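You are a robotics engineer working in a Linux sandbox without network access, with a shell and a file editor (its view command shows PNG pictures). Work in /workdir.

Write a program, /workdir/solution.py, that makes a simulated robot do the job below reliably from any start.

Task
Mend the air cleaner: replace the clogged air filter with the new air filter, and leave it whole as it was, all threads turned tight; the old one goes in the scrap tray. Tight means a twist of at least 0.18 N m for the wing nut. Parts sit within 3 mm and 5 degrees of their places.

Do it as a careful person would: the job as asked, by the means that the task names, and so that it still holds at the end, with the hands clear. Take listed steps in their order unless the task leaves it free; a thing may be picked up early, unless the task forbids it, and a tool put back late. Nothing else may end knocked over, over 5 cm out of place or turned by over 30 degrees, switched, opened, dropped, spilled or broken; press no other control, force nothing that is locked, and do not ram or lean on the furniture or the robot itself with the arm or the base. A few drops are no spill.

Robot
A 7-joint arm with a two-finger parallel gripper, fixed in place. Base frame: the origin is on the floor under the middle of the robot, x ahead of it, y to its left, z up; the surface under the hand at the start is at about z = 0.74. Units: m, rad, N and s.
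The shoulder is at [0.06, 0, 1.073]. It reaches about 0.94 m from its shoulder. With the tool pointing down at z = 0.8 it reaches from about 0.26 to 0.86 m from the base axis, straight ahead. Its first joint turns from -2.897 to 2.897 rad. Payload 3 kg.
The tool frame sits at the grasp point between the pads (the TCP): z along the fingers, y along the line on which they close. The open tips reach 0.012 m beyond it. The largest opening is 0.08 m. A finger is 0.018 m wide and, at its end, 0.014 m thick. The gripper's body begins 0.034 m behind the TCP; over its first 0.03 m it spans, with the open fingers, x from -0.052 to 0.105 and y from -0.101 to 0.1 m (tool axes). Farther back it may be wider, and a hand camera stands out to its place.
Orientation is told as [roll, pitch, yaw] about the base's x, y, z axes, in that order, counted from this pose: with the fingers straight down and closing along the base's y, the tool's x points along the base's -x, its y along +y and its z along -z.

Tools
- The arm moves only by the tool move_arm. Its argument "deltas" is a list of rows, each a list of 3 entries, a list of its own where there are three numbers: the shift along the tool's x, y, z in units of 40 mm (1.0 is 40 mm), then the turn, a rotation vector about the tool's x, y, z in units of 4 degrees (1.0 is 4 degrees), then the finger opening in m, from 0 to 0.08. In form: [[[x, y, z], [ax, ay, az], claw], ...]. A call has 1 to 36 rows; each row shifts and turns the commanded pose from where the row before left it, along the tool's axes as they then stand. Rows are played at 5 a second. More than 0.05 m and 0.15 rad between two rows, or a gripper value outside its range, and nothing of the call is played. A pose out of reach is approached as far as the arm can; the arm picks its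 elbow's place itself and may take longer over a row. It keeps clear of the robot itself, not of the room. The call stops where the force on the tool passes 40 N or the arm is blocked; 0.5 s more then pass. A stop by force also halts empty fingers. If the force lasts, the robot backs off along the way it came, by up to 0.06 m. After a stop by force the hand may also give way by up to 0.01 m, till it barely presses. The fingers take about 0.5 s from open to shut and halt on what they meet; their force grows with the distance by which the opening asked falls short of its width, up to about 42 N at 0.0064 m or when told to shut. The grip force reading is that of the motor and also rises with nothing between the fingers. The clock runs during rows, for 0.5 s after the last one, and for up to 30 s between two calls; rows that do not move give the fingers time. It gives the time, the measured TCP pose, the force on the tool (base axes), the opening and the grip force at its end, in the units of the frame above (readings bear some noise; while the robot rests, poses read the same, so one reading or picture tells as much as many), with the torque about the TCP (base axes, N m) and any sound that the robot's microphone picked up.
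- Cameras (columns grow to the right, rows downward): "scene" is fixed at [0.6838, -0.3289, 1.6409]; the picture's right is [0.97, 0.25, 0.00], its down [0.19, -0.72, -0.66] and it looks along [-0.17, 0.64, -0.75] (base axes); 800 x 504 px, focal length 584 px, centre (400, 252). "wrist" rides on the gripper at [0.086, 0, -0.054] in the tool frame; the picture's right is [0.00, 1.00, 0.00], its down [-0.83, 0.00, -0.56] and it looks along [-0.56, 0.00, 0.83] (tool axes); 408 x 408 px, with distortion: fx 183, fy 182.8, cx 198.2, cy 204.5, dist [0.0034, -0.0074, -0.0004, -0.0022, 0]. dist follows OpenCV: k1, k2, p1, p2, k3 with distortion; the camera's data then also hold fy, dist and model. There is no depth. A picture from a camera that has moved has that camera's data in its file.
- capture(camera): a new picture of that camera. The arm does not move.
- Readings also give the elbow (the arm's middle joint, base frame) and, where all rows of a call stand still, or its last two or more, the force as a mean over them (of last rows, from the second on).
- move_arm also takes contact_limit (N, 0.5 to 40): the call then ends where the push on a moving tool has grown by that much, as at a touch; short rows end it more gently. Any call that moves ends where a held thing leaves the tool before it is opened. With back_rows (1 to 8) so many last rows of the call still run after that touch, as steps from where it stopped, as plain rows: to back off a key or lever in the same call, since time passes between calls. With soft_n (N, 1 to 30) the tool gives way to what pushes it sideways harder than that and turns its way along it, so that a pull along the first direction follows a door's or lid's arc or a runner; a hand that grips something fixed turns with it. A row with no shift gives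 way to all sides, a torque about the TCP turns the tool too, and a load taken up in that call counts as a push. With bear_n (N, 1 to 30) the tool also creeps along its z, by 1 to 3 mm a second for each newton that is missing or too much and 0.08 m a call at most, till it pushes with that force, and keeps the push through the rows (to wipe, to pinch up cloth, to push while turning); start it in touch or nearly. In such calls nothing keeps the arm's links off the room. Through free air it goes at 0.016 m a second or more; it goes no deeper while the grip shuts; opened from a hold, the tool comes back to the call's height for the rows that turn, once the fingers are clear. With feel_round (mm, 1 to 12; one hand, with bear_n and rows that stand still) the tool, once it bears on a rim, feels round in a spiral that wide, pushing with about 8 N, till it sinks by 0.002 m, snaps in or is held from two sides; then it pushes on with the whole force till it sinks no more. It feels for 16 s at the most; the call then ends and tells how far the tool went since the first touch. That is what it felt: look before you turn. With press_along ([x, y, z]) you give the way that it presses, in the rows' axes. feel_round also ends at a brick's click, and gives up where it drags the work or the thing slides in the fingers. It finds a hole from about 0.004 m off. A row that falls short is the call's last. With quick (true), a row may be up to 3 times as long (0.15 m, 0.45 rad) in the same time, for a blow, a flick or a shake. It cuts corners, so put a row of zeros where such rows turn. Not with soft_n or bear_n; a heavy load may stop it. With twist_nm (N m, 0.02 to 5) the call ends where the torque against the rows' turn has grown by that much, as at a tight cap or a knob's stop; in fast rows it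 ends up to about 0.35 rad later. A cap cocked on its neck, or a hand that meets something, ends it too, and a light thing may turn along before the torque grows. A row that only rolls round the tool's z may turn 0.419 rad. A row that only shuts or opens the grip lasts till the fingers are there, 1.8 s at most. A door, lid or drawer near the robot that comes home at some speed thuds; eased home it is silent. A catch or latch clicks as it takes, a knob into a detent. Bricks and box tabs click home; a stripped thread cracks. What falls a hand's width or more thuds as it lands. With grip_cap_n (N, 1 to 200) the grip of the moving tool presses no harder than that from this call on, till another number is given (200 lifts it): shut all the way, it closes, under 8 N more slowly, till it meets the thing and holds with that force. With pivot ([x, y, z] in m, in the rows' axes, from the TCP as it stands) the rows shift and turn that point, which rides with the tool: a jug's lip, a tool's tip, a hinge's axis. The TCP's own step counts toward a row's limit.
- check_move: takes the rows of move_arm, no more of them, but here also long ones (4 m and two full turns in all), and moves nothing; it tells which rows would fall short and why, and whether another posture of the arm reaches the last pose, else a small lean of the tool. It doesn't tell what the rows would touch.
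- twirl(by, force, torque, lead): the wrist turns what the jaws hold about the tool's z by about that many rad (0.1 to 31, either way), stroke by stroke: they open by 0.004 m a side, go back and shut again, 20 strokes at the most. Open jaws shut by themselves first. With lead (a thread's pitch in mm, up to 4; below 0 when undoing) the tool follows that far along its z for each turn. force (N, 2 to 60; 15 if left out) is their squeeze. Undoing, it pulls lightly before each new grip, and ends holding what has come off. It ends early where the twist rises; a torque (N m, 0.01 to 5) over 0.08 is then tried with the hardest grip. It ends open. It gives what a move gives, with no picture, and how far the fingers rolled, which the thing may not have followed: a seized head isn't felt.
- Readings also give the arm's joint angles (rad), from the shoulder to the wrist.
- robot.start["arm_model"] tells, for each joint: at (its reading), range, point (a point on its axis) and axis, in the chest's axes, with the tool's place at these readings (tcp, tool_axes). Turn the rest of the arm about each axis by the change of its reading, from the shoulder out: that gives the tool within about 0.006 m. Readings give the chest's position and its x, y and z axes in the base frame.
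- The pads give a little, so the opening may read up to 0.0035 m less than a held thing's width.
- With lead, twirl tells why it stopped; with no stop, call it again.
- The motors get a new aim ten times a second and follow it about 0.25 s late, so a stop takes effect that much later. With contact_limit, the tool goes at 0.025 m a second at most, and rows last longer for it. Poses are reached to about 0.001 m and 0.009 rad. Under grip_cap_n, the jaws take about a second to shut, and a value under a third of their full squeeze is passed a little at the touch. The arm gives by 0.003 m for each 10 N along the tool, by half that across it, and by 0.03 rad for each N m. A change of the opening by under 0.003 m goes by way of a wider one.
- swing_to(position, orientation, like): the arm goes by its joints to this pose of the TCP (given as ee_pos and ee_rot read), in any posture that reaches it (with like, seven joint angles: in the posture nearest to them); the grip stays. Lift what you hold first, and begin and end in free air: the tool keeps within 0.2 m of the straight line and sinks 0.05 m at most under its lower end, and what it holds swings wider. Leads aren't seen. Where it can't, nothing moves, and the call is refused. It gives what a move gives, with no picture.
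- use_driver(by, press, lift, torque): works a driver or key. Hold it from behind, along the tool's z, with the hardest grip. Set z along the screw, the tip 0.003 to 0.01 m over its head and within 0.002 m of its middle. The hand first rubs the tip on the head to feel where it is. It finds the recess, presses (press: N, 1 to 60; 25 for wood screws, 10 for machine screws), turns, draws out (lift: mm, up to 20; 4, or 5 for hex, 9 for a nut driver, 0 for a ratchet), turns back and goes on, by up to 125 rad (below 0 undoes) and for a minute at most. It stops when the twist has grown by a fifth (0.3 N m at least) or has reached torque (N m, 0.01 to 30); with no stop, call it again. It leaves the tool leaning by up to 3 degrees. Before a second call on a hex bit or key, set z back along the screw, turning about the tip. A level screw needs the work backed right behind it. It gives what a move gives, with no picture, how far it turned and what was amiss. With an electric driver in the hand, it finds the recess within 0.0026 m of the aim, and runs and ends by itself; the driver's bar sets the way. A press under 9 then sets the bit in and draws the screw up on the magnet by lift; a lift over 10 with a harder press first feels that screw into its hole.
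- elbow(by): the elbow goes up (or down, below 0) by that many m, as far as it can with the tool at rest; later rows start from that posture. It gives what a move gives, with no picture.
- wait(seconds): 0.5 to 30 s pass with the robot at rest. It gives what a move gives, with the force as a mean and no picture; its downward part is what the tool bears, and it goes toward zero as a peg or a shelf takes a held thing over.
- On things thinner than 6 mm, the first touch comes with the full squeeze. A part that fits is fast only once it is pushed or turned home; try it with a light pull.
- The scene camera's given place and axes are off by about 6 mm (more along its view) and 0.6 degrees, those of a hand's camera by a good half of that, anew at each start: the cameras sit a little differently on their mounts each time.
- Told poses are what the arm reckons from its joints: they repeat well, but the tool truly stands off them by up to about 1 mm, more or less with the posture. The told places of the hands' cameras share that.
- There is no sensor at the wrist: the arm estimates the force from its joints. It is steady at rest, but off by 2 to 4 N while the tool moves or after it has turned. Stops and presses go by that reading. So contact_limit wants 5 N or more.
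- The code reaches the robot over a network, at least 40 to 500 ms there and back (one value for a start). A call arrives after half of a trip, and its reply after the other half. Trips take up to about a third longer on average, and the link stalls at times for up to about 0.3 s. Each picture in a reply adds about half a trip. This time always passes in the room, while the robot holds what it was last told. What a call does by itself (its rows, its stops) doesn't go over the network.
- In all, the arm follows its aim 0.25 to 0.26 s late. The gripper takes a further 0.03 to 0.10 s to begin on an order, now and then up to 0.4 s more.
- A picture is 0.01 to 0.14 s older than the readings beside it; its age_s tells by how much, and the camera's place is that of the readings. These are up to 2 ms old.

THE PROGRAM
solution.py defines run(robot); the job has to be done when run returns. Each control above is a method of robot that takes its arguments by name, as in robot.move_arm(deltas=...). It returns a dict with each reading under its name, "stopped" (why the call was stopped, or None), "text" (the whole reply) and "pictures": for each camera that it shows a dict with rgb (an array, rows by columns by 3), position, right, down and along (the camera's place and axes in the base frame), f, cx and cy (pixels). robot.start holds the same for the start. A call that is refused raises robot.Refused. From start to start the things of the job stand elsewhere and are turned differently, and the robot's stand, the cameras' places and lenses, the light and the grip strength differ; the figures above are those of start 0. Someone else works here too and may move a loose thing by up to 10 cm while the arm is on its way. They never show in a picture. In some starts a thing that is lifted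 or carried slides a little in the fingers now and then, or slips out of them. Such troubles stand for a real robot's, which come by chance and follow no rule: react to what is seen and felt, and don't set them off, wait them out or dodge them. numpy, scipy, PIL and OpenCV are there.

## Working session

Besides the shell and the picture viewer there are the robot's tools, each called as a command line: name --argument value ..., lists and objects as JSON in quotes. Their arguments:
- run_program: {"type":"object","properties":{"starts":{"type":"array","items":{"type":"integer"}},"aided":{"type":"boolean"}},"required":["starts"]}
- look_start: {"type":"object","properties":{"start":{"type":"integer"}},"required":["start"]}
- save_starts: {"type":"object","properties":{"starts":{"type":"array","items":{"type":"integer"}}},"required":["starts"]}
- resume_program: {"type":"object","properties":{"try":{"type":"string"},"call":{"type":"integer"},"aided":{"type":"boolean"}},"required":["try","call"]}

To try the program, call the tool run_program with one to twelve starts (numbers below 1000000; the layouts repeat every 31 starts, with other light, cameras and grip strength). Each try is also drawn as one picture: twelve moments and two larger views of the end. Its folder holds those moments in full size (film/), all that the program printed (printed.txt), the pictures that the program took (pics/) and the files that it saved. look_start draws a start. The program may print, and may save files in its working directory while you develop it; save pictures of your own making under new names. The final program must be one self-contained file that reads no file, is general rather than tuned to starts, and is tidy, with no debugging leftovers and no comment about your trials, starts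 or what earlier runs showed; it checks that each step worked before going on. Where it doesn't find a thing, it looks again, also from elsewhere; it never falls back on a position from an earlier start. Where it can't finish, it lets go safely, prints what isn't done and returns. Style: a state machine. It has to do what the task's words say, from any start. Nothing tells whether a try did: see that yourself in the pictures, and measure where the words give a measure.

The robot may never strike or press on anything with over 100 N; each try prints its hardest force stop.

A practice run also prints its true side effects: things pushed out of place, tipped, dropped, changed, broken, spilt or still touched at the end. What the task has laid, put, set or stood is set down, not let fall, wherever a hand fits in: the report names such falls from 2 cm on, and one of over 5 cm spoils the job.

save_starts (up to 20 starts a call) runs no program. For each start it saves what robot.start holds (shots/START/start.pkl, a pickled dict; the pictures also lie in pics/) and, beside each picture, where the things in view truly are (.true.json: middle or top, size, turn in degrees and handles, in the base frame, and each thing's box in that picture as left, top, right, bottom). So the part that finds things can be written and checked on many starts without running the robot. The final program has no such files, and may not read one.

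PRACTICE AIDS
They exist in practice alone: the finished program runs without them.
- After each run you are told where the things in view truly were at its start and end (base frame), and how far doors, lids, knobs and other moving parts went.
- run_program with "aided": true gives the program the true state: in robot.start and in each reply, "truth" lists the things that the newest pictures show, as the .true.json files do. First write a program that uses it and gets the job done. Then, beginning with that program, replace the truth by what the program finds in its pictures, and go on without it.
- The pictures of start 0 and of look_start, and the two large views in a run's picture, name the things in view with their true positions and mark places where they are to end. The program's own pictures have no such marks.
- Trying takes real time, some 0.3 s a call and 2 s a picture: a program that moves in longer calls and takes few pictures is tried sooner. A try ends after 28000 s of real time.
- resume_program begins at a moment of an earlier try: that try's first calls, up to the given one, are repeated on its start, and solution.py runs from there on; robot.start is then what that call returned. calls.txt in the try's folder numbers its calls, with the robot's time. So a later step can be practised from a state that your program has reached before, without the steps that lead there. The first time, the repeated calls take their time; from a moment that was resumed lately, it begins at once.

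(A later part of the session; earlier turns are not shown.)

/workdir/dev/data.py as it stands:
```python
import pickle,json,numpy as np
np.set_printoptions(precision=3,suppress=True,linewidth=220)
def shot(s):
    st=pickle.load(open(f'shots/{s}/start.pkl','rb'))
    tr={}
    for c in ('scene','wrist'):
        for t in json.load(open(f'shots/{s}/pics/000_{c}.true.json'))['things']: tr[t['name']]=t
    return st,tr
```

```bash
cd /workdir && cat src/p3.py
```

```text
# --------------------------------------------------------------------------------------------------------- arm

SHOULDER = np.array([0.06, 0, 1.073])
STRETCH = 0.23, 0.712                    # the wrist's distance from the shoulder stays in this range
WRIST_MIDDLE, WRIST_PLAY = 0.785, 2.45   # the tool's yaw, counted from its bearing, stays in this range
STRIDE, SWING, SPIN = 0.035, 0.14, 0.4   # the longest row: shift, turn, and turn about the tool's z alone
SPIN_STRIDE = 0.0015                     # the shift that a row with such a turn may have
CARRY_STRIDE = 0.016
OVERVIEW = BENCH + 0.36                  # the tool clears everything at this height
TOUCH = 5.5
# The robot's stand has a mast at its rear left corner. This way leads behind it and on between it and the shoulder.
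ROUND_THE_MAST = (-0.265, 0.32, 1.15), (-0.265, 0.05, 1.15), (-0.11, 0, 1.22), (0, 0.16, 1.22), (0.1, 0.42, 1.2)


def hand_pose(position, yaw, pitch=0.0, roll=0.0):
    return pose(position, Rotation.from_euler("xyz", (roll, pitch, yaw)).as_matrix() @ DOWN)


def hand_angles(T):
    """Yaw, pitch and roll of a tool pose, the yaw on the branch that the wrist can reach."""
    R = T[:3, :3] @ DOWN
    middle = bearing(T[:3, 3] - SHOULDER) + WRIST_MIDDLE
    return np.array([middle + wrap(bearing(R[:, 0]) - middle), np.arctan2(-R[2, 0], norm(R[:2, 0])),
                     np.arctan2(R[2, 1], R[2, 2])])


def overstretch(T):
    """By how much a tool pose is too far from the shoulder, or too near if below 0."""
    x, y, z = apply(inv(T), SHOULDER)
    stretch = np.hypot(np.hypot(x, y) - 0.088, z + 0.207)
    return stretch - np.clip(stretch, *STRETCH)


def within_reach(T):
    return moved(T, *-1.1 * overstretch(T) * heading(bearing(T[:3, 3] - SHOULDER)))


def between(A, B, share):
    return hand_pose(A[:3, 3] * (1 - share) + B[:3, 3] * share, *hand_angles(A) * (1 - share) + hand_angles(B) * share)


def route(corners, stride=STRIDE, swing=SWING):
    """Evenly spaced tool poses along straight lines through the corners, without the first."""
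    poses = []
    for A, B in zip(corners, corners[1:]):
        count = 1 + int(max(norm(B[:3, 3] - A[:3, 3]) / stride, abs(hand_angles(B) - hand_angles(A)).sum() / swing))
        poses += [between(A, B, (i + 1) / count) for i in range(count)]
    return poses


def hand_points(opening):
    """Points on the fingers, palm, camera and wrist, in the tool frame."""
    finger = np.vstack([grid([-0.01, 0, 0.01], span(0, back, 0.008), [z])
                        for z, back in ((0.012, 0.014), (0, 0.014), (-0.01, 0.015), (-0.02, 0.021), (-0.03, 0.028))])
    finger[:, 1] += opening / 2
    palm = [border((-x, x), (-0.102, 0.102), z, 0.008) for z, x in ((-0.034, 0.021), (-0.06, 0.029), (-0.09, 0.033))]
    return np.vstack([finger, finger * [1, -1, 1], *palm,
                      grid([-0.01, 0, 0.01], span(-0.1, 0.1, 0.01), [-0.034]),
                      grid(span(0.03, 0.105, 0.01), span(-0.02, 0.02, 0.01), [-0.034, -0.075]),
                      grid([-0.05, -0.04], span(-0.016, 0.016, 0.008), [-0.044, -0.06, -0.08, -0.1]),
                      lathe((0.05, -0.11), (0.09, -0.14), (0.14, -0.17), (0.14, -0.22), (0.14, -0.28), sides=24)])


def raised(T, by):
    return moved(T, z=by)


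def backed(T, by):
    return T @ pose((0, 0, -by))


def off_floor(T, floor):
    """A tool pose, raised as far as the fingertips need to clear a floor."""
    tips = apply(T, grid([-0.01, 0.01], [-0.03, 0.03], [0.012]))
    return moved(T, z=max(floor + 0.0012 - tips[:, 2].min(), 0))


class Arm:
    """Moves the tool to absolute poses and keeps the newest readings."""

    def __init__(self, robot):
        self.robot = robot
        self.reading = robot.start
        self.aim = self.tool
        self.opening = WIDE_OPEN

    @property
    def tool(self):
        return hand_pose(self.reading["ee_pos"], *self.reading["ee_rot"][::-1])

    @property
    def yaw(self):
        return hand_angles(self.aim)[0]

    @property
    def width(self):
        return self.reading["gripper_width"]

    @property
    def twist(self):
        return self.reading["moment"][2]

    def rows(self, poses):
        steps = [inv(A) @ B for A, B in zip([self.aim] + poses, poses)]
        return [[(step[:3, 3] / 0.04).tolist(), (Rotation.from_matrix(step[:3, :3]).as_rotvec(degrees=True) / 4).tolist(),
                 float(self.opening)] for step in steps]

    def play(self, poses, **options):
        """Runs the tool through the poses. Returns why it stopped early, or None."""
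        for first in range(0, len(poses), 36):
            batch = poses[first:first + 36]
            self.reading = self.robot.move_arm(deltas=self.rows(batch), **options)
            stopped = self.reading["stopped"]
            # Rows count from the commanded pose, which isn't told: it lies between our aim and the measured pose.
            astray = stopped or "bear_n" in options or norm(batch[-1][:3, 3] - self.tool[:3, 3]) > 0.005
            self.aim = between(batch[-1], self.tool, 1 if astray else 0.5)
            if stopped:
                return stopped
        return None

    def can_reach(self, T):
        """Whether a pose is in reach; about one that leans far the robot is asked."""
        if overstretch(T) or abs(hand_angles(T)[0] - bearing(T[:3, 3] - SHOULDER) - WRIST_MIDDLE) > WRIST_PLAY:
            return False
        return T[2, 2] < -0.9 or self.has_way_to(T)

    def has_way_to(self, T):
        return "short" not in self.robot.check_move(deltas=self.rows(route([self.aim, T], 0.1, 1)))["text"]

    def go(self, *corners, stride=STRIDE, swing=SWING):
        stopped = self.play(route([self.aim, *corners], stride, swing))
        if stopped:
            raise Trouble(f"the arm stopped: {stopped}")
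        error = inv(corners[-1]) @ self.tool
        if norm(error[:3, 3]) > 0.008 or np.trace(error) < 3.99:
            raise Trouble("the arm fell short of its goal")

    def settle(self, goal, within=0.0005):
        for _ in range(3):
            if apart(self.tool, goal) < within and abs(self.tool[2, 3] - goal[2, 3]) < 0.0012:
                break
            self.go(goal)

    def touch(self, goal, stride=0.004, force=TOUCH):
        """Feels its way towards a pose. Returns whether something was met on the way."""
        return bool(self.play(route([self.aim, goal], stride), contact_limit=force))

    def unwind(self):
        """High in free air, swings the arm back to its plain posture if it has wound itself towards its limits."""
        joints, position = self.reading["joint angles"], self.reading["ee_pos"]
        ahead = float(bearing(position - SHOULDER))
        if position[2] > OVERVIEW - 0.02 and (abs(joints[0] - ahead) > 0.6 or abs(joints[6]) > 1.5):
            with suppress(self.robot.Refused):
                self.reading = self.robot.swing_to(position=position, orientation=[0, 0, ahead],
                                                   like=[ahead, 0, 0, joints[3], 0, joints[5], 0])
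                self.aim = self.tool

    def clear_mast(self):
        """Takes the hand round the mast, feeling its way, if the forearm is hooked behind it."""
        position, rotation = self.aim[:3, 3], self.aim[:3, :3]
        if position[0] < 0 < position[1] and not self.has_way_to(pose(ROUND_THE_MAST[-1], rotation)):
            way = np.vstack([np.linspace(*leg, 12)[1:] for leg in pairwise((position, *ROUND_THE_MAST))])
            if self.play([pose(point, rotation) for point in way], contact_limit=15):
                raise Trouble("the way round the mast is blocked")

    def rise(self):
        self.go(within_reach(moved(self.aim, z=max(OVERVIEW - self.aim[2, 3], 0))), stride=0.02)
        self.unwind()

    def grip(self, opening, **options):
        self.opening = opening
        self.play([self.aim], **options)

    def rest(self):
        self.reading = self.robot.wait(seconds=0.5)


# -------------------------------------------------------------------------------------------------------- room

WORK_AREA = 0.48   # farther from the stud than this, only parts of a vivid colour are looked for


class Room:
    """Where the things on the bench were last seen."""

    def __init__(self):
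        self.engine = self.tray = self.leaflet = None
        self.parts = {}

    def solids(self, without=()):
        things = {"engine": (self.engine, ENGINE_SOLIDS), "tray": (self.tray, TRAY_SOLIDS),
                  "leaflet": (self.leaflet, LEAFLET_SOLIDS)}
        things |= {part: (T, part.solids) for part, T in self.parts.items()}
        return [(T, solids) for name, (T, solids) in things.items() if T is not None and name not in without]

    def pieces(self, without=()):
        return [apply(T, (grid(x, y, z)[:, None] + lathe((r, 0), sides=16)).reshape(-1, 3))
                for T, solids in self.solids(without) for x, y, z, r in solids]

    def distance(self, points, without=()):
        """From each point to the nearest thing; below 0 inside it."""
        def outside(a, b):
            return np.hypot(np.maximum(a, 0), np.maximum(b, 0)) + np.minimum(np.maximum(a, b), 0)

        nearest = np.ones(np.shape(points)[:-1])
        for T, solids in self.solids(without):
            local = apply(inv(T), points)
            for *ranges, radius in solids:
                x, y, z = np.moveaxis(abs(local - np.mean(ranges, 1)) - np.ptp(ranges, axis=1) / 2, -1, 0)
                nearest = np.minimum(nearest, outside(outside(x, y) - radius, z))
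        return nearest

    def stud(self, z):
        return np.array([*self.engine[:2, 3], z])

    def on_stud(self, T):
        return apart(T, self.engine) < 0.007 and T[2, 3] > SEAT - 0.01 and tilt(T) < 0.3

    def seated(self, T):
        return self.on_stud(T) and T[2, 3] < SEAT + 0.003

    def in_tray(self, point, margin=0.0):
        return self.tray is not None and all(abs(apply(inv(self.tray), point)[:2]) + margin < (TRAY_X, TRAY_Y))

    def floor(self, point):
        return BENCH + TRAY_FLOOR * self.in_tray(point)

    def free_spots(self, view):
        """Bare places on the bench, those near the stud and far from other things first."""
        spots = apply(self.engine, grid(span(-0.34, 0.34, 0.02), span(-0.26, 0.06, 0.02), [0]))
        bare = view.shows("blue", spots[:, None] + lathe((0.012, 0), (0.028, 0), (0.044, 0), sides=16)).min(1) > 0
        inland = view.shows("blue", spots[:, None] + lathe((0.07, 0), (0.1, 0), sides=16)).clip(0, 0.5).mean(1)
        elbow_room = np.minimum(self.distance(spots + (0, 0, 0.03)), 0.11)
        way = np.linspace(spots, (spots + self.stud(BENCH)) / 2, 5) + (0, 0, 0.02)
        cost = norm(spots - self.stud(BENCH), axis=1) - 3 * elbow_room - 0.5 * inland
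        cost -= np.minimum(self.distance(way).min(0), 0.05)
        usable = bare & (elbow_room > 0.055) & (abs(norm((spots - SHOULDER)[:, :2], axis=1) - 0.53) < 0.2)
        return spots[usable][np.argsort(cost[usable])]

    def find_tray(self, view, near=None):
        middle, reach = (self.stud(BENCH), 0.5) if near is None else (near[:3, 3], 0.14)
        tray, score = search([view.without(self.pieces(["tray"]))], TRAY_PATTERN, middle, reach, span(0, 2.9, 0.27))
        if score > 0.4:
            self.tray = tray
        return score > 0.4

    def find_fitted(self, part, view):
        """A part's pose if a close view shows it on the stud."""
        if part is NUT:
            known = NUT in self.parts and self.on_stud(self.parts[NUT])
            height = min(self.parts[NUT][2, 3], THREAD_START) if known else THREAD_START
            guesses = [pose(self.stud(height), turn(z=yaw)) for yaw in span(0, 3, 0.13)]
            T, support = recognise([view], part, guesses, SPINNING, 3)
            return pose(self.stud(height), T[:3, :3]) if support > 0.5 else None
        guesses = [pose(self.stud(z)) for z in span(SEAT, STUD_TIP - 0.01, 0.02)]
        T, support = recognise([view], OLD_FILTER_TOP if part is OLD_FILTER else part, guesses, THREADED, len(guesses))
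        return T if support > 0.55 and self.on_stud(T) else None

    def best_stance(self, part, views, point):
        """The resting pose under a point that suits the views best, and its support. One view can't tell rare ones."""
        point = np.append(point[:2], self.floor(point))
        T, support = None, 0.0
        for lean in part.stances if len(views) > 1 else part.stances[:2]:
            if support < 0.9:
                yaws, tries = (span(0, 5.9, 0.4), 6) if lean else (span(0, 3, 0.15) if part is NUT else [0], 2)
                guesses = [part.resting(point, turn(z=yaw) @ turn(x=lean)) for yaw in yaws]
                other, rival = recognise(views, part, guesses, RESTING, tries)
                T, support = (other, rival) if rival > support + 0.05 else (T, support)
        return T, support

    def sightings(self, part, view):
        """Poses on the bench or in the tray in which a view may show a part, with their support, the best first."""
        view = view.without(self.pieces([part] if part is NUT else [part, "tray"]))
        found = []
        for px, area in view.blobs(part.colour):
            point = view.at_height(px, BENCH + part.height / 2)
            size = area / (2 * part.radius * view.scale(point)) ** 2
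            afield = apart(pose(point), self.engine) > WORK_AREA
            if norm(point[:2]) > 0.97 or not 0.08 < size < 3 or (afield and part in (NUT, OLD_FILTER)):
                continue
            surround = point + lathe((part.radius + 0.45 * part.height, 0))
            if (afield or part is NUT) and view.shows("blue", surround).mean() < 0.2:
                continue
            found.append(self.best_stance(part, [view], point))
        return sorted((sighting for sighting in found if sighting[1] > 0.3), key=lambda sighting: -sighting[1])

    def find_resting(self, part, view, least):
        """A part's pose if a view shows it on the bench or in the tray with at least that support."""
        return next((T for T, support in self.sightings(part, view) if support > least), None)

    def find_tumbled(self, part, views, near):
        """A part's pose, however it has come to rest near a point, from views from several sides."""
        points = grid(*(span(at - 0.06, at + 0.06, 0.004) for at in near[:2]), span(BENCH, near[2] + 0.04, 0.004))
        points = points[self.distance(points, [part]) > 0][:, None]
        density = sum(sample(blur((view.colours[part.colour] + 1) * view.visible, 0.5 * part.radius * view.scale(near)),
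                             view.project(points)) for view in views)
        middle = points[density.argmax(), 0]
        guesses = [part.about(middle, rotation) for rotation in Rotation.random(1000, 0).as_matrix()]
        T, support = recognise(views, part, guesses, FREE, 12)
        for guess, _ in self.sightings(part, views[0])[:1]:
            resting, rival = self.best_stance(part, views, part.middle(guess))
            T, support = (resting, rival) if rival > support - 0.04 else (T, support)
        if T is None or support < (0.66 if part is NUT and T[2, 3] < SEAT else 0.5):   # stains look a bit like the nut
            return None
        return part.reversed(T) if part.reversible and T[2, 2] < 0 else T
```

```bash
cd /workdir && cat src/p4.py
```

```text
# ---------------------------------------------------------------------------------------------------- handling

OVERVIEW_STANDS = (0, -0.07), (-0.2, -0.14), (0.15, -0.14), (-0.2, 0.1), (0.1, 0.1)   # in the engine's frame
AMPLE_GAP, LEAST_GAP = 0.012, 0.002
PINCH = Grip(WIDE_OPEN, 0, 15)
SLIPPED = 0.0105   # the fingers close by more than this when a part has left them


class Hand:
    """Looks for parts, takes them, carries them and sets them down."""

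    def __init__(self, robot):
        self.robot = robot
        self.arm = Arm(robot)
        self.room = Room()
        self.mount = np.eye(4)      # correction of the hand camera's told pose
        self.facing = 0.0           # the tool's yaw at which the camera looks towards the engine
        self.chart = None           # the newest overview
        self.held = None
        self.grip = None
        self.hold = None            # the held part's pose in the tool frame

    # Looking

    def look(self):
        picture = self.robot.capture(camera="wrist")["pictures"]["wrist"]
        return View(picture, self.mount, self.arm.tool, self.arm.width)

    def look_at_scene(self):
        return View(self.robot.capture(camera="scene")["pictures"]["scene"])

    def look_down_on(self, point, height, beyond=0.06, aside=0.0):
        """Takes a picture with the TCP at least so high above a point and so far beyond it, seen from the camera."""
        yaw = self.facing + aside
        goal = hand_pose(point + heading(yaw) * beyond + (0, 0, height), yaw)
        while self.gap([within_reach(goal)]) < 0.02 and goal[2, 3] < OVERVIEW:
            goal = moved(goal, z=0.02)
        self.travel(within_reach(goal))
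        held = [apply(self.arm.tool @ self.hold, piece) for piece in self.held.pieces] if self.held else []
        return self.look().without(held, margin=14)

    def overviews(self):
        """Pictures of the bench from one place after another."""
        for x, y in OVERVIEW_STANDS:
            view = self.look_down_on(apply(self.room.engine, (x, y, 0)), OVERVIEW - BENCH, beyond=0)
            if y < 0 and not self.held:
                self.arm.unwind()
            yield view
        yield self.look_at_scene()

    def survey(self):
        """Brings the places of the tray and the loose parts up to date."""
        self.chart = next(self.overviews())
        for part in (NEW_FILTER, COVER):
            if part not in self.room.parts or not self.room.on_stud(self.room.parts[part]):
                T = self.room.find_resting(part, self.chart, 0.5)
                if T is not None:
                    self.room.parts[part] = T
        self.room.find_tray(self.chart)

    def hints(self, part):
        """Points where a part may be: where it was last seen, where an overview seems to show it, on the stud."""
        if part in self.room.parts:
            yield part.middle(self.room.parts[part])
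        for count, view in enumerate(self.overviews()):
            sightings = self.room.sightings(part, view)[:2]
            yield from (part.middle(T) for T, support in sightings if support > 0.5)
            if count == 0:
                yield self.room.stud(part.seat + part.height / 2)
            yield from (part.middle(T) for T, support in sightings if support <= 0.5)

    def examine(self, part, point):
        """A part's pose, or None, from a close look at a point, and from two more if it leaves doubt."""
        height = 0.05 if part is NUT else 0.13
        view = self.look_down_on(point, height)
        T = self.room.find_fitted(part, view) if apart(pose(point), self.room.engine) < 0.06 else None
        if T is None:
            T = self.room.find_resting(part, view, 0.88)
            # From above the nut looks the same either way up, so one look will only do where it was stood.
            if part is NUT and T is not None and norm((T - self.room.parts.get(NUT, 0))[:3, 3]) > 0.008:
                T = None
        if T is None:
            views = [view] + [self.look_down_on(point, height, 0, aside) for aside in (-1, 1)]
            T = self.room.find_tumbled(part, views, point)
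        return self.tell_ends(T, view) if part is NEW_FILTER and T is not None else T

    def tell_ends(self, T, view):
        """The new filter's pose the right way round. Its outline doesn't tell, but its foot has a wide, dark mouth."""
        lying = abs(T[2, 2]) < 0.7
        if T[:3, 2] @ (-heading(self.facing) if lying else (0, 0, 1)) < 0:
            T = NEW_FILTER.reversed(T)
        if lying:
            view = self.look_down_on(NEW_FILTER.middle(T) + T[:3, 2] * (0.12, 0.12, 0), 0.1, beyond=0.08)
        mouth, rim = (np.median(sample(view.rgb[..., 0], view.project(apply(T, lathe((radius, NEW_FILTER.height))))))
                      for radius in (0.0105, 0.022))
        return NEW_FILTER.reversed(T) if mouth < 0.7 * rim else T

    def locate(self, part):
        for point in self.hints(part):
            T = self.examine(part, point)
            if T is not None and norm(part.middle(T) - point) > 0.04:
                T = self.examine(part, part.middle(T))
            if T is not None:
                self.room.parts[part] = T
                return T
        raise Trouble(f"the {part.name} can't be found")

    # Moving

    def gap(self, poses, opening=None, without=()):
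        """The least distance to other things of the hand, and of what it holds, at these tool poses."""
        points = hand_points(max(self.arm.width, self.arm.opening) if opening is None else opening)
        if min(apply(T, points)[:, 2].min() for T in poses) < BENCH + 0.0005:
            return -1.0
        if self.held:
            points = np.vstack([points, apply(self.hold, self.held.corners)])
        return self.room.distance(np.vstack([apply(T, points) for T in poses]), without).min()

    def choose(self, options, without=(), approach=raised):
        """Of (cost, tool pose, grip) options, the cheapest that the open hand can get to with room to spare."""
        best, least = None, np.inf
        for cost, T, grip in sorted(options, key=lambda option: option[0]):
            if cost > least:
                break
            if self.gap([T], grip.opening, without) > LEAST_GAP:
                gap = self.gap([approach(T, by) for by in (0, 0.015, 0.03, 0.06)], grip.opening, without)
                cost += 400 * max(AMPLE_GAP - gap, 0)
                if gap > LEAST_GAP and cost < least and self.arm.can_reach(T):
                    best, least = (T, grip), cost
        if best is None:
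            raise Trouble("there is no room for the hand")
        return best

    def awkwardness(self, T):
        yaw, pitch, roll = hand_angles(T)
        return 0.4 * abs(yaw - self.facing) + 3 * abs(pitch) + 8 * abs(roll)

    def detour(self, A, B):
        """A pose half way between two, but over the open bench: what falls next to the engine is hard to get at."""
        middle = between(A, B, 0.5)
        inward = apply(inv(self.room.engine), middle[:3, 3])[1] + 0.06
        return within_reach(moved(middle, *-np.clip(inward, 0, 0.4 * apart(A, B)) * self.room.engine[:3, 1]))

    def travel(self, goal):
        """Goes to a pose: up, across at the lowest height that is clear, and down."""
        start = self.arm.aim
        for z in span(min(max(start[2, 3], goal[2, 3]), OVERVIEW), OVERVIEW, 0.02):
            leg = [T if T[2, 3] >= z else within_reach(moved(T, z=z - T[2, 3])) for T in (start, goal)]
            if self.held:
                leg.insert(1, self.detour(*leg))
            if self.gap(route(leg, 0.02)) > AMPLE_GAP:
                break
        self.arm.go(*leg, goal, stride=CARRY_STRIDE if self.held else STRIDE)
        self.check_grip()

    def reach(self, goal):
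        """Goes the last bit to a pose, ready to stop at a touch."""
        if self.arm.touch(goal) and self.arm.touch(goal) and norm((self.arm.tool - goal)[:3, 3]) > 0.002:
            raise Trouble("the hand has met something")
        self.arm.settle(goal, 0.001)

    # Taking

    def check_grip(self):
        if self.held and self.arm.width < self.grip.width - SLIPPED:
            part, self.held = self.held, None
            raise Trouble(f"the {part.name} has slipped out")

    def check_hold(self):
        """Finds out how the held part sits now, as it may have slid between the pads. Returns whether it sits well."""
        if self.held is NUT:
            return self.arm.width > self.grip.width - 0.003
        view, tool = self.look(), self.arm.tool
        T = fit([view], self.held, lambda shift: tool @ moved(self.hold, *shift), (0.002, 0, 0.002), (16, 8, 4, 2))
        if view.support(self.held, T) < 0.4:
            return False
        self.hold = inv(tool) @ T
        return True

    def close_on(self, part, grip):
        """Grips a part and notes how it sits in the hand: the pads centre it between them."""
        self.arm.grip(0.0, grip_cap_n=grip.squeeze)
        if abs(self.arm.width - grip.width) > 0.006:
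            raise Trouble(f"the fingers have not closed on the {part.name}")
        hold = inv(self.arm.tool) @ self.room.parts[part]
        middle, bore = part.middle(hold) * (1, 0, 1), hold[:3, 2]
        rotation = turn(y=np.arctan2(bore[0], bore[2]) + np.pi * (part.reversible and bore @ middle > 0))
        self.grip, self.hold = grip, part.about(middle, rotation @ turn(z=grip.spins[0]))

    def lift(self, part, height):
        self.held = part
        del self.room.parts[part]
        self.arm.go(moved(self.arm.aim, z=height), stride=0.015)
        self.check_grip()

    def grasps(self, part):
        """Options to grip a loose part. The less the hand is aslant to the bore, the easier the part is to stand up."""
        T = self.room.parts[part]
        middle = part.middle(T)
        if part is not NUT:
            T = part.about(middle, turn(z=bearing(T[:3, 2]) if tilt(T) > 0.01 else self.facing) @ turn(y=tilt(T)))
        if tilt(T) < 0.5:
            frames, grips, slants = [T], [part.grip], span(-0.5, 0.5, 0.25)
        else:
            frames = [T, part.about(middle, T[:3, :3] @ turn(y=np.pi))][:1 + part.reversible]
            grips, slants = part.grips, span(-np.pi, np.pi, 0.1)
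        for frame, grip in product(frames, grips):
            for angles in product(grip.spins, slants, (0, -0.12, 0.12)):
                grasp = frame @ hand_pose((0, 0, grip.height), *angles)
                hold = inv(grasp) @ frame
                into_palm = max(-0.031 - apply(hold, part.corners)[:, 2].min(), 0)
                if grasp[2, 2] < -0.55 and into_palm < 0.008:
                    grasp = off_floor(backed(grasp, into_palm), self.room.floor(middle))
                    aslant = 2.5 * abs(angles[1]) * tilt(T) + 5 * (not -0.9 < angles[1] < 1.4)
                    yield self.awkwardness(grasp) + aslant + 2 * grips.index(grip), grasp, grip

    def pinches(self, part, piece):
        """Options to get a piece of a loose part between the wide open fingers, no matter how."""
        def pinch(x):
            return off_floor(hand_pose(point + turn(z=x[0]) @ x[3:], *x[:3]), self.room.floor(point))

        def closing_gap(x):
            swept = grid([-0.01, 0, 0.01], span(-0.04, 0.04, 0.005), [0.012])
            return self.room.distance(apply(pinch(x), swept), [part]).min()

        def cost(x):
            gap = min(self.gap([pinch(x), backed(pinch(x), 0.03)], PINCH.opening), closing_gap(x))
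            off_middle = norm(point - part.middle(T)) + abs(x[3]) + x[5]
            lacking = max(2 * LEAST_GAP - gap, 0) + abs(overstretch(pinch(x)))
            return self.awkwardness(pinch(x)) + 300 * off_middle + 1e4 * lacking

        T, play = self.room.parts[part], max(WIDE_OPEN / 2 - part.radius - 0.004, 0.001)
        point = apply(T, piece.mean(0))
        yaws = bearing(point - SHOULDER) + WRIST_MIDDLE + 0.97 * span(-WRIST_PLAY, WRIST_PLAY, 0.26)
        tries = grid(yaws, (-0.7, -0.46, -0.25, 0, 0.3, 0.8), (-0.25, 0, 0.25),
                     (-0.007, 0), (-play, play), (0, 0.4 * part.height))
        coarse = np.array(sorted(tries, key=cost)[:50])
        fine = differential_evolution(cost, np.c_[tries.min(0), tries.max(0)], init=coarse, maxiter=25, polish=False).x
        return [(cost(x), pinch(x), PINCH) for x in (fine, *coarse) if closing_gap(x) > LEAST_GAP]

    def draw_out(self, part):
        """Pinches a part that lies too cramped for a proper grip, and slides it to a roomy place."""
        options = [option for piece in part.pieces for option in self.pinches(part, piece)]
        pinch, grip = self.choose(options, approach=backed)
        T = self.room.parts[part]
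        points = np.vstack([apply(pinch, hand_points(grip.opening)), apply(T, part.corners)])
        least = min(self.room.distance(points, [part]).min() - 0.001, LEAST_GAP)
        for spot in self.room.free_spots(self.chart):
            place = part.resting(spot, T[:3, :3])
            shift = np.append((place - T)[:2, 3], 0.002)
            if self.room.distance(np.linspace(points, points + shift, 30), [part]).min() > least:
                self.arm.opening = grip.opening
                self.travel(backed(pinch, 0.06))
                self.reach(pinch)
                self.arm.grip(0.0, grip_cap_n=grip.squeeze)
                self.reach(moved(pinch, *shift))
                self.lower(place @ inv(T) @ pinch)
                self.arm.grip(grip.opening)
                self.room.parts[part] = place
                return

    def take(self, part):
        """Picks a part up from where it was just seen."""
        T = self.room.parts[part]
        if self.room.on_stud(T):
            grasp, grip = hand_pose(apply(T, (0, 0, part.grip.height)), self.facing), part.grip
        else:
            try:
                grasp, grip = self.choose(self.grasps(part), [part])
            except Trouble:
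                self.draw_out(part)
                raise
        self.arm.opening = grip.opening
        above = 0.03 + part.radius * np.sin(tilt(T))
        self.travel(moved(grasp, z=above))
        loose = part.middle(T)[2] < SEAT
        if loose:
            now, support = refine([self.look()], part, T, RESTING)
            if support < 0.35 or norm(part.middle(now) - part.middle(T)) > 0.005:
                raise Trouble(f"the {part.name} is no longer where it was")
        self.arm.settle(moved(grasp, z=above), 0.001)
        self.reach(grasp)
        self.close_on(part, grip)
        outward = (part.middle(T) - self.room.stud(BENCH)) * (1, 1, 0)
        overhang = 0.052 + part.radius - norm(outward)
        if loose and overhang > 0:
            self.reach(moved(grasp, *outward / norm(outward) * overhang + (0, 0, 0.004)))
        self.lift(part, 0.02 if loose else max(STUD_TIP - apply(T, part.corners)[:, 2].min(), 0) + 0.015)

    # Setting down

    def placing(self, spot, yaw, lean=0.0):
        """The tool pose at about this yaw that has the held part standing on a spot."""
        return self.held.resting(spot, turn(z=yaw) @ turn(y=lean) @ turn(z=self.grip.spins[0])) @ inv(self.hold)

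    def placings(self, spots, costs):
        """Options to stand the held part on one of the spots, or nearly, or else to lay it with its top to us."""
        leans = np.unique(np.outer((-1, 1), (0, 0.3, 0.5, np.pi / 2, 2.0)))
        for (spot, cost), aside, lean in product(zip(spots, costs), ALL_ROUND[::2], leans):
            T = off_floor(self.placing(spot, self.facing + aside, lean), spot[2])
            turned_away = np.sin(lean) * np.cos(aside) * (abs(lean) > 1)
            yield cost + 6 * abs(lean) + 2 * turned_away + self.awkwardness(T), T, self.grip

    def lower(self, goal):
        """Lowers the held part till it bears. Returns how far above the goal that was."""
        for _ in range(2):
            self.arm.touch(moved(goal, z=-0.006), stride=0.003)
            if self.arm.tool[2, 3] - goal[2, 3] < 0.0015:
                break
        return self.arm.tool[2, 3] - goal[2, 3]

    def release(self):
        """Opens the fingers round a part that has been set down, and draws them off it."""
        part, self.held = self.held, None
        self.room.parts[part] = self.arm.tool @ self.hold
        self.arm.grip(self.grip.opening)
        self.arm.go(moved(self.arm.aim, z=0.04), stride=0.015)

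    def set_down(self, goal, clear):
        """Sets the held part down at a tool pose, feeling its way from a clear height above it."""
        self.travel(moved(goal, z=clear))
        if self.lower(goal) > 0.015:
            raise Trouble(f"the {self.held.name} has met something on its way down")
        self.release()

    def park(self):
        """Stands the held part on a bare place of the bench."""
        for _ in range(5):
            goal, _ = self.choose(self.placings(self.room.free_spots(self.chart), 0.1 * np.arange(12)))
            place = goal @ self.hold
            spot = np.append(self.held.middle(place)[:2], BENCH)
            view = self.look_down_on(spot, self.held.height + 0.11, 0.03)
            patch = spot + lathe((0.015, 0), (0.03, 0), (0.045, 0))
            if (view.shows("blue", patch) < -0.5).mean() < 0.03:
                self.check_hold()
                return self.set_down(place @ inv(self.hold), 0.025)
            self.chart = self.chart.without([patch])
        raise Trouble("there is no bare place on the bench")

    def put_in_tray(self):
        """Sets the held part down in the tray, looking for the tray once more on the way."""
        for _ in range(3):
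            before = self.room.tray
            if not self.room.find_tray(self.look_down_on(before[:3, 3], 0.24, 0.08), before):
                raise Trouble("the tray is no longer where it was")
            if apart(before, self.room.tray) < 0.01:
                break
        inside = grid(span(-0.036, 0.036, 0.018), span(-0.026, 0.026, 0.013), [TRAY_FLOOR])
        options = self.placings(apply(self.room.tray, inside), 20 * norm(inside[:, :2], axis=1))
        self.set_down(self.choose(options)[0], 0.045)

    def put_on_stud(self, foot_height, yaw, slack=0.005):
        """Lowers the held part over the stud till its foot is at that height; the hand may end higher by the slack."""
        part, foot = self.held, self.room.stud(foot_height)
        rise = STUD_TIP - foot_height
        self.travel(moved(self.placing(foot, yaw), z=rise + 0.02))
        if not self.check_hold():
            raise Trouble(f"the {part.name} sits badly in the hand")
        goal = self.placing(foot, yaw)
        self.arm.settle(moved(goal, z=rise + 0.012))
        if self.lower(goal) > 0.002:
            self.check_grip()
            self.arm.play([self.arm.aim] * 2, bear_n=6, feel_round=4)
            goal = moved(self.arm.tool, z=goal[2, 3] - self.arm.tool[2, 3])
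            if self.lower(goal) > slack:
                raise Trouble(f"the {part.name} doesn't go down the stud")
        self.check_grip()
```

```bash
cd /workdir && cat src/p5.py
```

```text
# ----------------------------------------------------------------------------------------------- state machine

NUT_OPENING = 0.05
NUT_SLIDE = 0.009                   # how far the nut can slide down the pads, unseen, and still be held by its hub
TWIST_UNDO, TWIST_STOP = 0.8, 0.4   # N m at which a stroke ends
TWIST_TIGHT = 0.45                  # the 0.18 N m asked for, and a margin for the reading's noise
MOST_STROKES = 24
MOST_VISITS = 14


class State(Enum):
    FIND_CLEANER = "find the air cleaner"
    FIND_THE_REST = "find the new filter and the scrap tray"
    REMOVE_NUT = "take off the wing nut"
    REMOVE_COVER = "take off the cover"
    SCRAP_OLD_FILTER = "put the clogged filter in the scrap tray"
    FIT_NEW_FILTER = "fit the new filter"
    FIT_COVER = "fit the cover"
    START_NUT = "start the wing nut on its thread"
    TIGHTEN_NUT = "tighten the wing nut"
    INSPECT = "check the finished work"
    DONE = "done"


class Job(Hand):
    """The states. Each is a method named after it that returns the next state or raises Trouble."""

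    def find_cleaner(self):
        self.arm.clear_mast()
        self.arm.rise()
        for view in self.first_looks():
            cover, support = find_closed_cleaner(view)
            if support > 0.2 and self.measure_cleaner(cover):
                return State.FIND_THE_REST
        raise Trouble("the air cleaner can't be found")

    def first_looks(self):
        """Pictures of both cameras, from where the arm stands and then from either side."""
        ahead = bearing(self.arm.tool[:3, 3])
        for aside in (0, 0.5, -0.5, 1, -1):
            if aside:
                self.arm.go(hand_pose(heading(ahead + aside) * 0.48 + (0, 0, OVERVIEW + 0.05), ahead + aside))
            yield self.look_at_scene()
            yield self.look()

    def measure_cleaner(self, guess):
        """Looks at the closed cleaner from several sides, which gives the stud's place and the camera's mounting."""
        self.facing = bearing(guess[:3, 3] - SHOULDER)
        views = [self.look_down_on(guess[:3, 3], OVERVIEW - SEAT, beyond=0)]
        cover, support = find_closed_cleaner(views[0])
        if support < 0.25:
            return False
        yaws = span(-np.pi, np.pi, 0.05)
        engine, score = search(views, ENGINE_PATTERN, (*cover[:2, 3], BENCH), 0, yaws)
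        if score < 0.2:
            return False
        self.facing += np.clip(wrap(bearing(engine[:3, 1]) - self.facing), 0, 1)
        for aside, beyond in ((0, 0.06), (-1.4, 0), (-1.4, 0.06), (1.4, 0.06), (1.4, 0)):
            views.append(self.look_down_on(cover[:3, 3], 0.135, beyond, aside))
        mount, cover = calibrate(views, cover)
        if np.mean([view.support(COVER, cover) for view in views]) < 0.6:
            return False
        self.mount = mount
        self.room.engine, _ = search(views[:2], ENGINE_PATTERN, (*cover[:2, 3], BENCH), 0, yaws)
        self.room.parts = {part: pose(self.room.stud(part.seat)) for part in (NUT, COVER, OLD_FILTER)}
        return True

    def find_the_rest(self):
        room = self.room
        views = [view.without(room.pieces()) for view in (next(self.overviews()), self.look_at_scene())]
        yaws = bearing(room.engine[:3, 0]) + span(-1.2, 1.2, 0.1)
        leaflet, score = search(views, LEAFLET_PATTERN, room.stud(BENCH), 0.6, yaws, 0.03)
        if score > 0.35:
            room.leaflet = leaflet
        self.survey()
        if NEW_FILTER not in room.parts:
            self.locate(NEW_FILTER)
        self.need_tray()
        return State.REMOVE_NUT

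    def need_tray(self):
        if not self.room.find_tray(self.chart) and not any(self.room.find_tray(view) for view in self.overviews()):
            raise Trouble("the scrap tray can't be found")

    def remove_nut(self):
        if NUT.middle(self.locate(NUT))[2] < SEAT:
            return State.REMOVE_COVER
        if self.room.on_stud(self.room.parts[NUT]):
            self.unscrew_nut()
        else:
            self.take(NUT)
        self.park()
        return State.REMOVE_NUT

    def remove_cover(self):
        self.survey()
        if COVER.middle(self.locate(COVER))[2] < SEAT:
            return State.SCRAP_OLD_FILTER
        self.take(COVER)
        self.park()
        return State.REMOVE_COVER

    def scrap_old_filter(self):
        return State.FIT_NEW_FILTER if self.see_to_old_filter() else State.SCRAP_OLD_FILTER

    def see_to_old_filter(self):
        """Takes one step towards having the clogged filter in the tray. Returns whether it is seen to be there."""
        self.survey()
        self.need_tray()
        middle = OLD_FILTER.middle(self.locate(OLD_FILTER))
        if middle[2] < BENCH + 0.04 and self.room.in_tray(middle, 0.02):
            return True
        self.take(OLD_FILTER)
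        self.put_in_tray()
        return False

    def fit_new_filter(self):
        return State.FIT_COVER if self.see_to_seating(NEW_FILTER) else State.FIT_NEW_FILTER

    def fit_cover(self):
        return State.START_NUT if self.see_to_seating(COVER) else State.FIT_COVER

    def see_to_seating(self, part):
        """Takes one step towards having a part seated on the stud. Returns whether it is seen to be there."""
        if self.room.seated(self.locate(part)):
            return True
        if self.take_squarely(part):
            self.put_on_stud(SEAT, self.facing)
            self.release()
        return False

    def take_squarely(self, part):
        """Picks a part up. One that could only be gripped aslant is stood on the bench instead: then False."""
        self.take(part)
        if tilt(self.hold) < np.pi - 0.2:
            self.park()
        return self.held is part

    def start_nut(self):
        if self.room.on_stud(self.locate(NUT)):
            self.straddle_nut(-1)
        elif self.take_squarely(NUT):
            self.put_on_stud(THREAD_START, self.facing + np.pi / 2, NUT_SLIDE)
            self.held = None
            self.room.parts[NUT] = pose(self.room.stud(THREAD_START), turn(z=self.arm.yaw))
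        else:
            return State.START_NUT
        self.run_nut_on()
        self.leave_nut()
        return State.TIGHTEN_NUT

    def tighten_nut(self):
        if not self.room.on_stud(self.locate(NUT)):
            return State.START_NUT
        self.straddle_nut(-1)
        for _ in range(MOST_STROKES):
            if not self.turn_nut(self.facing - np.pi / 2, twist_nm=TWIST_STOP):
                break
            self.regrip_nut(self.facing + np.pi / 2)
        if self.room.parts[NUT][2, 3] > NUT.seat + 0.0025:
            self.leave_nut()
            self.locate(NUT)
            self.unscrew_nut()
            raise Trouble("the wing nut has jammed short of its seat")
        twist = self.wrench_nut()
        self.leave_nut()
        if twist < TWIST_TIGHT:
            raise Trouble(f"the wing nut has only taken {twist:.2f} N m")
        print(f"The wing nut holds a twist of {twist:.2f} N m.")
        return State.INSPECT

    def inspect(self):
        if not self.room.on_stud(self.locate(NUT)):
            return State.START_NUT
        if not self.see_to_old_filter():
            return State.INSPECT
        self.survey()
        return State.DONE

    # Work on the nut

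    def nut_grasp(self, yaw):
        return hand_pose(self.room.stud(self.room.parts[NUT][2, 3] + NUT.grip.height), yaw)

    def straddle_nut(self, way):
        """Grips the nut on the stud, with the wings between the fingers and play to turn that way (1 undoes)."""
        middle = self.facing - 0.3 * way
        grasp = self.nut_grasp(middle + wrap(bearing(self.room.parts[NUT][:3, 0]) - middle, np.pi))
        self.arm.opening = NUT_OPENING
        self.travel(moved(grasp, z=0.03))
        self.reach(grasp)
        self.close_on(NUT, NUT.grip)

    def regrip_nut(self, yaw):
        self.arm.grip(NUT_OPENING)
        self.arm.go(self.nut_grasp(yaw), stride=SPIN_STRIDE, swing=SPIN)
        self.arm.settle(self.nut_grasp(yaw), 0.0012)
        self.close_on(NUT, NUT.grip)

    def leave_nut(self):
        self.arm.grip(NUT_OPENING)
        self.arm.go(moved(self.arm.aim, z=0.04))

    def turn_nut(self, end, swing=SPIN, **options):
        """Turns the gripped nut to a yaw, along its thread. False if it sticks: its wings then prise the pads apart."""
        def height(yaw):
            return np.clip(start_height + THREAD_PITCH * (yaw - start) / (2 * np.pi), NUT.seat, THREAD_START)

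        start, start_height, width = self.arm.yaw, self.room.parts[NUT][2, 3], self.arm.width
        goal = hand_pose(self.room.stud(self.arm.aim[2, 3] + height(end) - start_height), end)
        for _ in range(5):
            stopped = self.arm.play(route([self.arm.aim, goal], SPIN_STRIDE, swing), **options)
            self.room.parts[NUT] = pose(self.room.stud(height(self.arm.yaw)), turn(z=self.arm.yaw))
            if not stopped or abs(self.arm.width - width) > 0.0005:
                break
        return not stopped

    def run_nut_on(self):
        """Turns the nut into the start of its thread, slowly and under a light push, and tries it with a pull."""
        for _ in range(2):
            self.turn_nut(self.facing - np.pi / 2, swing=0.2, bear_n=4, twist_nm=TWIST_STOP)
            if self.nut_comes_off():
                raise Trouble("the thread has not caught")
            self.regrip_nut(self.facing + np.pi / 2)

    def nut_comes_off(self):
        """Pulls lightly on the gripped nut, and lifts it off if it is free."""
        start = self.arm.tool
        self.arm.go(moved(start, z=0.003))
        if self.arm.tool[2, 3] - start[2, 3] > 0.0015 and not self.arm.touch(moved(start, z=0.012), 0.003, force=8):
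            self.lift(NUT, 0.01)
            return True
        if self.arm.width < NUT.grip.width - SLIPPED:
            raise Trouble("the wing nut has slipped out")
        self.arm.touch(start, 0.003, force=15)
        return False

    def unscrew_nut(self):
        """Takes the nut off the stud. One that only lies on its thread binds there till it has been turned in."""
        self.straddle_nut(1)
        if self.room.parts[NUT][2, 3] > THREAD_START - THREAD_PITCH:
            self.run_nut_on()
        for _ in range(MOST_STROKES):
            if not self.turn_nut(self.facing + np.pi / 2, twist_nm=TWIST_UNDO):
                raise Trouble("the wing nut binds")
            if self.room.parts[NUT][2, 3] > NUT.seat + 0.003 and self.nut_comes_off():
                return
            self.regrip_nut(self.facing - np.pi / 2)
        raise Trouble("the wing nut doesn't come off")

    def wrench_nut(self):
        """Turns the seated nut on bit by bit. Returns the twist that it took: the reading's drop on letting go."""
        for _ in range(5):
            self.close_on(NUT, NUT.grip)
            self.turn_nut(self.arm.yaw - 0.12, swing=0.05)
            self.arm.rest()
            loaded = self.arm.twist
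            self.arm.grip(NUT_OPENING)
            self.arm.rest()
            if loaded - self.arm.twist >= TWIST_TIGHT:
                break
        return loaded - self.arm.twist

    # The machine

    @property
    def failures(self):
        """What ends a step: one of its checks, a refused call, or a picture to which nothing can be fitted."""
        return Trouble, self.robot.Refused, ValueError

    def ease_off(self):
        """Lifts the held part gently, and lets go of it if it is caught."""
        if self.arm.touch(moved(self.arm.aim, z=0.015), force=12):
            self.check_grip()
            self.release()

    def put_down_here(self):
        self.arm.touch(moved(self.arm.aim, z=BENCH - self.arm.aim[2, 3]))
        self.release()

    def recover(self):
        """Leaves the hand empty and clear: a part that is still held is set down first."""
        failures = suppress(*self.failures)
        for attempt in (self.ease_off, self.park, self.survey, self.park, self.put_down_here):
            with failures:
                if self.held:
                    self.arm.rest()
                    self.check_grip()
                    attempt()
        self.held = None
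        with failures:
            self.arm.grip(np.clip(self.arm.width + FINGER_PLAY, self.arm.opening, WIDE_OPEN))
            self.arm.rise()

    def run(self, state):
        visits = dict.fromkeys(State, 0)
        while state is not State.DONE and visits[state] < MOST_VISITS:
            visits[state] += 1
            try:
                state = getattr(self, state.name.lower())()
            except self.failures as trouble:
                print(f"While trying to {state.value}: {trouble}.")
                self.recover()
        steps = list(State)
        left = [step.value for step in steps[steps.index(state):-1]]
        print("Not done: " + "; ".join(left) + "." if left else "The air cleaner is mended.")


def run(robot):
    Job(robot).run(State.FIND_CLEANER)
```

```bash
cd /workdir && cp -r src src_v5 && ls runs | tail -8 && ls runs/061_start10 && cat runs/061_start10/printed.txt | cut -c1-200 | head -60; cat dev/debug.py; cat dev/load.py; cat dev/b_drop.py; cat dev/mk.py
```

```text
054_start76
055_start76
056_start10
057_start10
058_start10
059_start10
060_start10
061_start10
calls.txt
film
film.png
log.pkl
pics
printed.txt
solution.py
trace.txt
DROPPED (0.03, 0.019) call 29 [(array([0.1  , 0.001, 0.041]), 130)]
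While trying to fit the cover: the fingers have not closed on the cover.
While trying to fit the cover: there is no bare place on the bench.
Not done: fit the cover; start the wing nut on its thread; tighten the wing nut; check the finished work.
DROPPED (0.038, 0.024) call 191 [(array([ 0.079, -0.003,  0.038]), 92)]
The air cleaner is mended.
DROPPED (0.047, 0.029) call 248 [(array([ 0.772, -0.281,  0.038]), 89)]
While trying to fit the cover: the cover can't be found.
While trying to fit the cover: the cover can't be found.
While trying to fit the cover: the cover can't be found.
While trying to fit the cover: the cover can't be found.
While trying to fit the cover: the cover can't be found.
Not done: fit the cover; start the wing nut on its thread; tighten the wing nut; check the finished work.
END the cover can't be found


# ---- dev appendix
import pickle as _pk, traceback as _tb, time as _time, functools as _ft
np.set_printoptions(precision=4, suppress=True, linewidth=220)
_STD=('t','ee_pos','ee_rot','ft_force','moment','gripper_width','grip_force','joint angles','elbow','chest position','chest axes',"joints allow a turn about the tool's z of",'mean force','stops so far')
import builtins as _b, io as _io
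_out=_io.StringIO()
def _pr(*a): _b.print(*a,file=_out)
def print(*a): _b.print(*a); _pr(*a)
def _f(x):
    if isinstance(x,np.ndarray) and x.shape==(4,4): return f"<{x[:3,3]} yaw {np.degrees(bearing(x[:3,0])):.1f} tilt {np.degrees(tilt(x)):.1f}>"
    if isinstance(x,Part): return x.name
    if isinstance(x,View): return 'view'
    if isinstance(x,(float,np.floating)): return f'{x:.4f}'
    if isinstance(x,(tuple,list)): return '('+', '.join(map(_f,x))+')' if len(x)<4 else f'[{len(x)}]'
    return str(x)[:70].replace('\n',' ')
class _Spy:
    def __init__(s,r): s.r=r; s.start=r.start; s.Refused=r.Refused; s.log=[('start',{},r.start)]
    def __getattr__(s,name):
        def call(**kw):
            try: o=getattr(s.r,name)(**kw)
            except s.Refused as e:
                s.log.append((name,kw,{'refused':str(e)})); _pr('   REFUSED',name,e); raise
            s.log.append((name,kw,o)); n=len(s.log)-1
            if name=='capture':
                _pr(f'   #{n} pic {kw["camera"]}',' '.join(f"{t['name'].split()[0]}:{t['centre']}y{t['yaw']}t{t['tilt']}" for t in o.get('truth',[]) if t['name'] not in('scrap','air cleaner leaflet')))
            elif 'ee_pos' in o:
                extra=[l[:200] for l in o['text'].split('\n') if l.split(':')[0] not in _STD]
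                _pr(f'   #{n} t{o["t"]:.0f} r{len(kw.get("deltas",[]))}',{k:v for k,v in kw.items() if k!='deltas'} or '',o['ee_pos'],o['ee_rot'],'F',o['ft_force'],'Mz',o['moment'][2],'w',o['gripper_width'],'q7',o['joint angles'][6],*extra)
            else: _pr(f'   #{n}',name,o['text'][:400])
            return {k:v for k,v in o.items() if k!='truth'}
        return call
def _trace(owner,name,post=None):
    fn=owner[name] if isinstance(owner,dict) else getattr(owner,name)
    @_ft.wraps(fn)
    def w(*a,**k):
        t=_time.process_time(); r=fn(*a,**k)
        if name=='search': a=[n for n,v in globals().items() if v is a[1]]
        _pr(f' {name}({", ".join(_f(x) for x in a if not isinstance(x,(Hand,Room,View)))}) -> {_f(r)} {post(*a) if post else ""} [{_time.process_time()-t:.1f}s]')
        return r
    if isinstance(owner,dict): owner[name]=w
    else: setattr(owner,name,w)
for _n in ('search','calibrate','find_closed_cleaner'): _trace(globals(),_n)
for _n in ('find_fitted','sightings','find_tumbled'): _trace(Room,_n)
for _n in ('choose','lower','examine'): _trace(Hand,_n)
for _n in ('check_hold',): _trace(Hand,_n,lambda s,*a:_f(s.hold))
for _n in ('lift',): _trace(Hand,_n,lambda s,*a:_f(s.hold))
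for _s in list(State)[:-1]: _trace(Job,_s.name.lower(),lambda *a:'=========')
_refine=refine
def refine(views,part,guess,freedom):
    r=_refine(views,part,guess,freedom)
    if _tb.extract_stack(limit=2)[0].name=='take': _pr(' follow',_f(guess),_f(r))
    return r
_recognise=recognise
def recognise(views,part,guesses,freedom,tries):
    r=_recognise(views,part,guesses,freedom,tries)
    if freedom is not RESTING: _pr(' recognise',_f(r))
    return r
_run=run
def run(robot):
    spy=_Spy(robot)
    try: _run(spy)
    except Exception: _pr(_tb.format_exc()); print('CRASH',_tb.format_exc()[-300:])
    open('trace.txt','w').write(_out.getvalue())
    if 'replay' in type(robot).__dict__: return
    for _,_,o in spy.log:
        if 'pictures' in o: o['pictures']={c:{k:v for k,v in p.items() if k!='rgb'} for c,p in o['pictures'].items()}
    _pk.dump(spy.log,open('log.pkl','wb'))
import sys,glob,types,time,pickle
sys.path.insert(0,'/workdir/dev')
from data import *
src=''.join(open(f).read() for f in sorted(glob.glob('/workdir/src/p*.py')))
open('/workdir/dev/prog.py','w').write(src)
from prog import *
def toolpose(r): return pose(r['ee_pos'],Rotation.from_euler('xyz',r['ee_rot']).as_matrix()@DOWN)
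def yawof(T): return np.degrees(bearing(T[:3,0]))
def bgr(v): return np.clip(v.rgb[...,::-1],0,255).astype(np.uint8).copy()
def tile(ims,cols,out='/workdir/dev/a.png'):
    h=max(i.shape[0] for i in ims);w=max(i.shape[1] for i in ims)
    M=np.zeros((h*((len(ims)+cols-1)//cols),w*cols,3),np.uint8)
    for k,i in enumerate(ims):
        if i.ndim==2: i=np.dstack([i]*3)
        M[k//cols*h:k//cols*h+i.shape[0],k%cols*w:k%cols*w+i.shape[1]]=i
    cv2.imwrite(out,M)
def maps(v):
    o=np.zeros(v.rgb.shape,np.uint8)+90
    for n,c in (('blue',(200,120,40)),('pale',(220,220,220)),('brown',(20,60,20)),('red',(0,0,255)),('orange',(0,200,255))): o[v.colours[n]>0]=c
    o[v.visible==0]//=3
    return o
def readlog(name):
    L=pickle.load(open(f'/workdir/runs/{name}/log.pkl','rb'))
    files={c:iter(sorted(glob.glob(f'/workdir/runs/{name}/pics/*_{c}.png'),key=lambda f:int(f.split('/')[-1].split('_')[0]))) for c in ('scene','wrist')}
    files={c:list(f) for c,f in files.items()}
    for n,k,o in L[:0:-1]:
        for c,p in o.get('pictures',{}).items(): p['rgb']=cv2.imread(files[c].pop())[...,::-1].copy()
    return L
class Log:
    def __init__(s,name):
        name,_,base=name.partition(':'); s.name=name; s.L=readlog(name); s.mount=np.eye(4)
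        s.pics=[i for i,(n,k,o) in enumerate(s.L) if n=='capture']
        s.wrist=[i for i in s.pics if s.L[i][1]['camera']=='wrist']
        if base:
            B=Log(base); s.mount,s.cover,s.engine=B.mount,B.cover,B.engine; return
        for k in range(len(s.wrist)-5):
            if abs(s.reading(s.wrist[k+1])['ee_pos'][2]-0.95)<.005: break
        V=[s.view(i) for i in s.wrist[k:k+6]]
        s.mount,s.cover=calibrate(V,find_closed_cleaner(V[0])[0])
        s.engine,_=search(V[:2],ENGINE_PATTERN,(*s.cover[:2,3],BENCH),0,span(-np.pi,np.pi,0.05))
    def reading(s,i):
        while 'ee_pos' not in s.L[i][2]: i-=1
        return s.L[i][2]
    def tool(s,i): return toolpose(s.reading(i))
    def view(s,i):
        c=s.L[i][1]['camera']; p=s.L[i][2]['pictures'][c]
        return View(p) if c=='scene' else View(p,s.mount,s.tool(i),s.reading(i)['gripper_width'])
    def truth(s,i,name):
        for t in s.L[i][2].get('truth',[]):
            if t['name'].startswith(name): return t
def draw(im,v,part,T,c=(0,255,0),k=1,o=(0,0)):
    for p in v.outline(part,T)[1]: cv2.circle(im,tuple(((p-o+.5)*k-.5).round().astype(int)),0 if k<3 else 1,c,-1)
    return im
def crop(v,c,half,size=240,what=None,parts=(),text=''):
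    p=v.project(c); k=size/2/(half*v.scale(c)); o=p-(size/2)/k
    M=np.array([[k,0,(.5-o[0])*k-.5],[0,k,(.5-o[1])*k-.5]])
    src=bgr(v) if what is None else np.dstack([((v.colours[what]*v.visible+1)*127).astype(np.uint8)]*3)
    im=cv2.warpAffine(src,M,(size,size),flags=cv2.INTER_CUBIC)
    for (part,T),col in zip(parts,((0,255,0),(0,255,255),(255,0,255))):
        if T is not None:
            for q in v.outline(part,T)[1]: cv2.circle(im,tuple(((q-o+.5)*k-.5).round().astype(int)),0,col,-1)
    return cv2.putText(im,text,(3,12),0,.4,(0,255,255))
def body(j):
    """args: fitted, part, state, end, list of (x,y,z,yaw,lean) drops in the engine frame"""
    fitted,part=eval(ARGS[0]),eval(ARGS[1])
    setup(j,fitted)
    if NUT not in fitted: j.locate(NUT)
    setattr(j,ARGS[3],lambda:State.DONE)
    key={NUT:'wing',COVER:'air cleaner cover',NEW_FILTER:'new',OLD_FILTER:'clog'}[part]
    for x,y,z,yaw,lean in eval(ARGS[4]):
        try:
            T=j.locate(part)
            j.unscrew_nut() if part is NUT and j.room.on_stud(T) else j.take(part)
        except Trouble as e: print('END',e); return
        j.travel(j.placing(apply(j.room.engine,(x,y,z)),j.facing+yaw,lean)); j.arm.grip(min(j.arm.width+.02,.08)); j.arm.rest()
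        j.held=None; j.recover(); next(j.overviews())
        print('DROPPED',(x,y),'call',len(j.robot.log),[(apply(inv(j.room.engine),t['centre']).round(3),t['tilt']) for t in true(j,key)]); j.run(State[ARGS[2]])
"""mk.py TRY body.py : builds a dev solution that restores the job's knowledge from a logged try and runs body(job)."""
from load import *
import os
L=Log(sys.argv[1])
facing=[L.reading(i)['ee_rot'][2] for i in L.wrist if abs(L.reading(i)['ee_pos'][2]-.95)<.005][0]
open('/workdir/dev/x_cur.py','w').write(f'''
def _run(robot):
    j=Job(robot); j.mount=np.array({L.mount.tolist()}); j.room.engine=np.array({L.engine.tolist()}); j.facing={facing}
    j.arm.opening=0 if robot.start['grip_force']>5 else j.arm.width
    body(j)
def setup(j,fitted):
    j.room.parts={{p:pose(j.room.stud(p.seat)) for p in fitted}}
    j.find_the_rest()
def true(j,name):
    for n,k,o in j.robot.log[::-1]:
        if n=='capture': return [t for t in o['truth'] if t['name'].startswith(name)]
def drop(j,T,turned=0):
    j.travel(T); j.held=None; j.arm.grip(min(j.arm.width+.02,.08)); j.arm.rest(); j.recover()
ARGS={sys.argv[3:]}
'''+open(sys.argv[2]).read())
os.system('/workdir/dev/build.sh dev dev/x_cur.py')
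```

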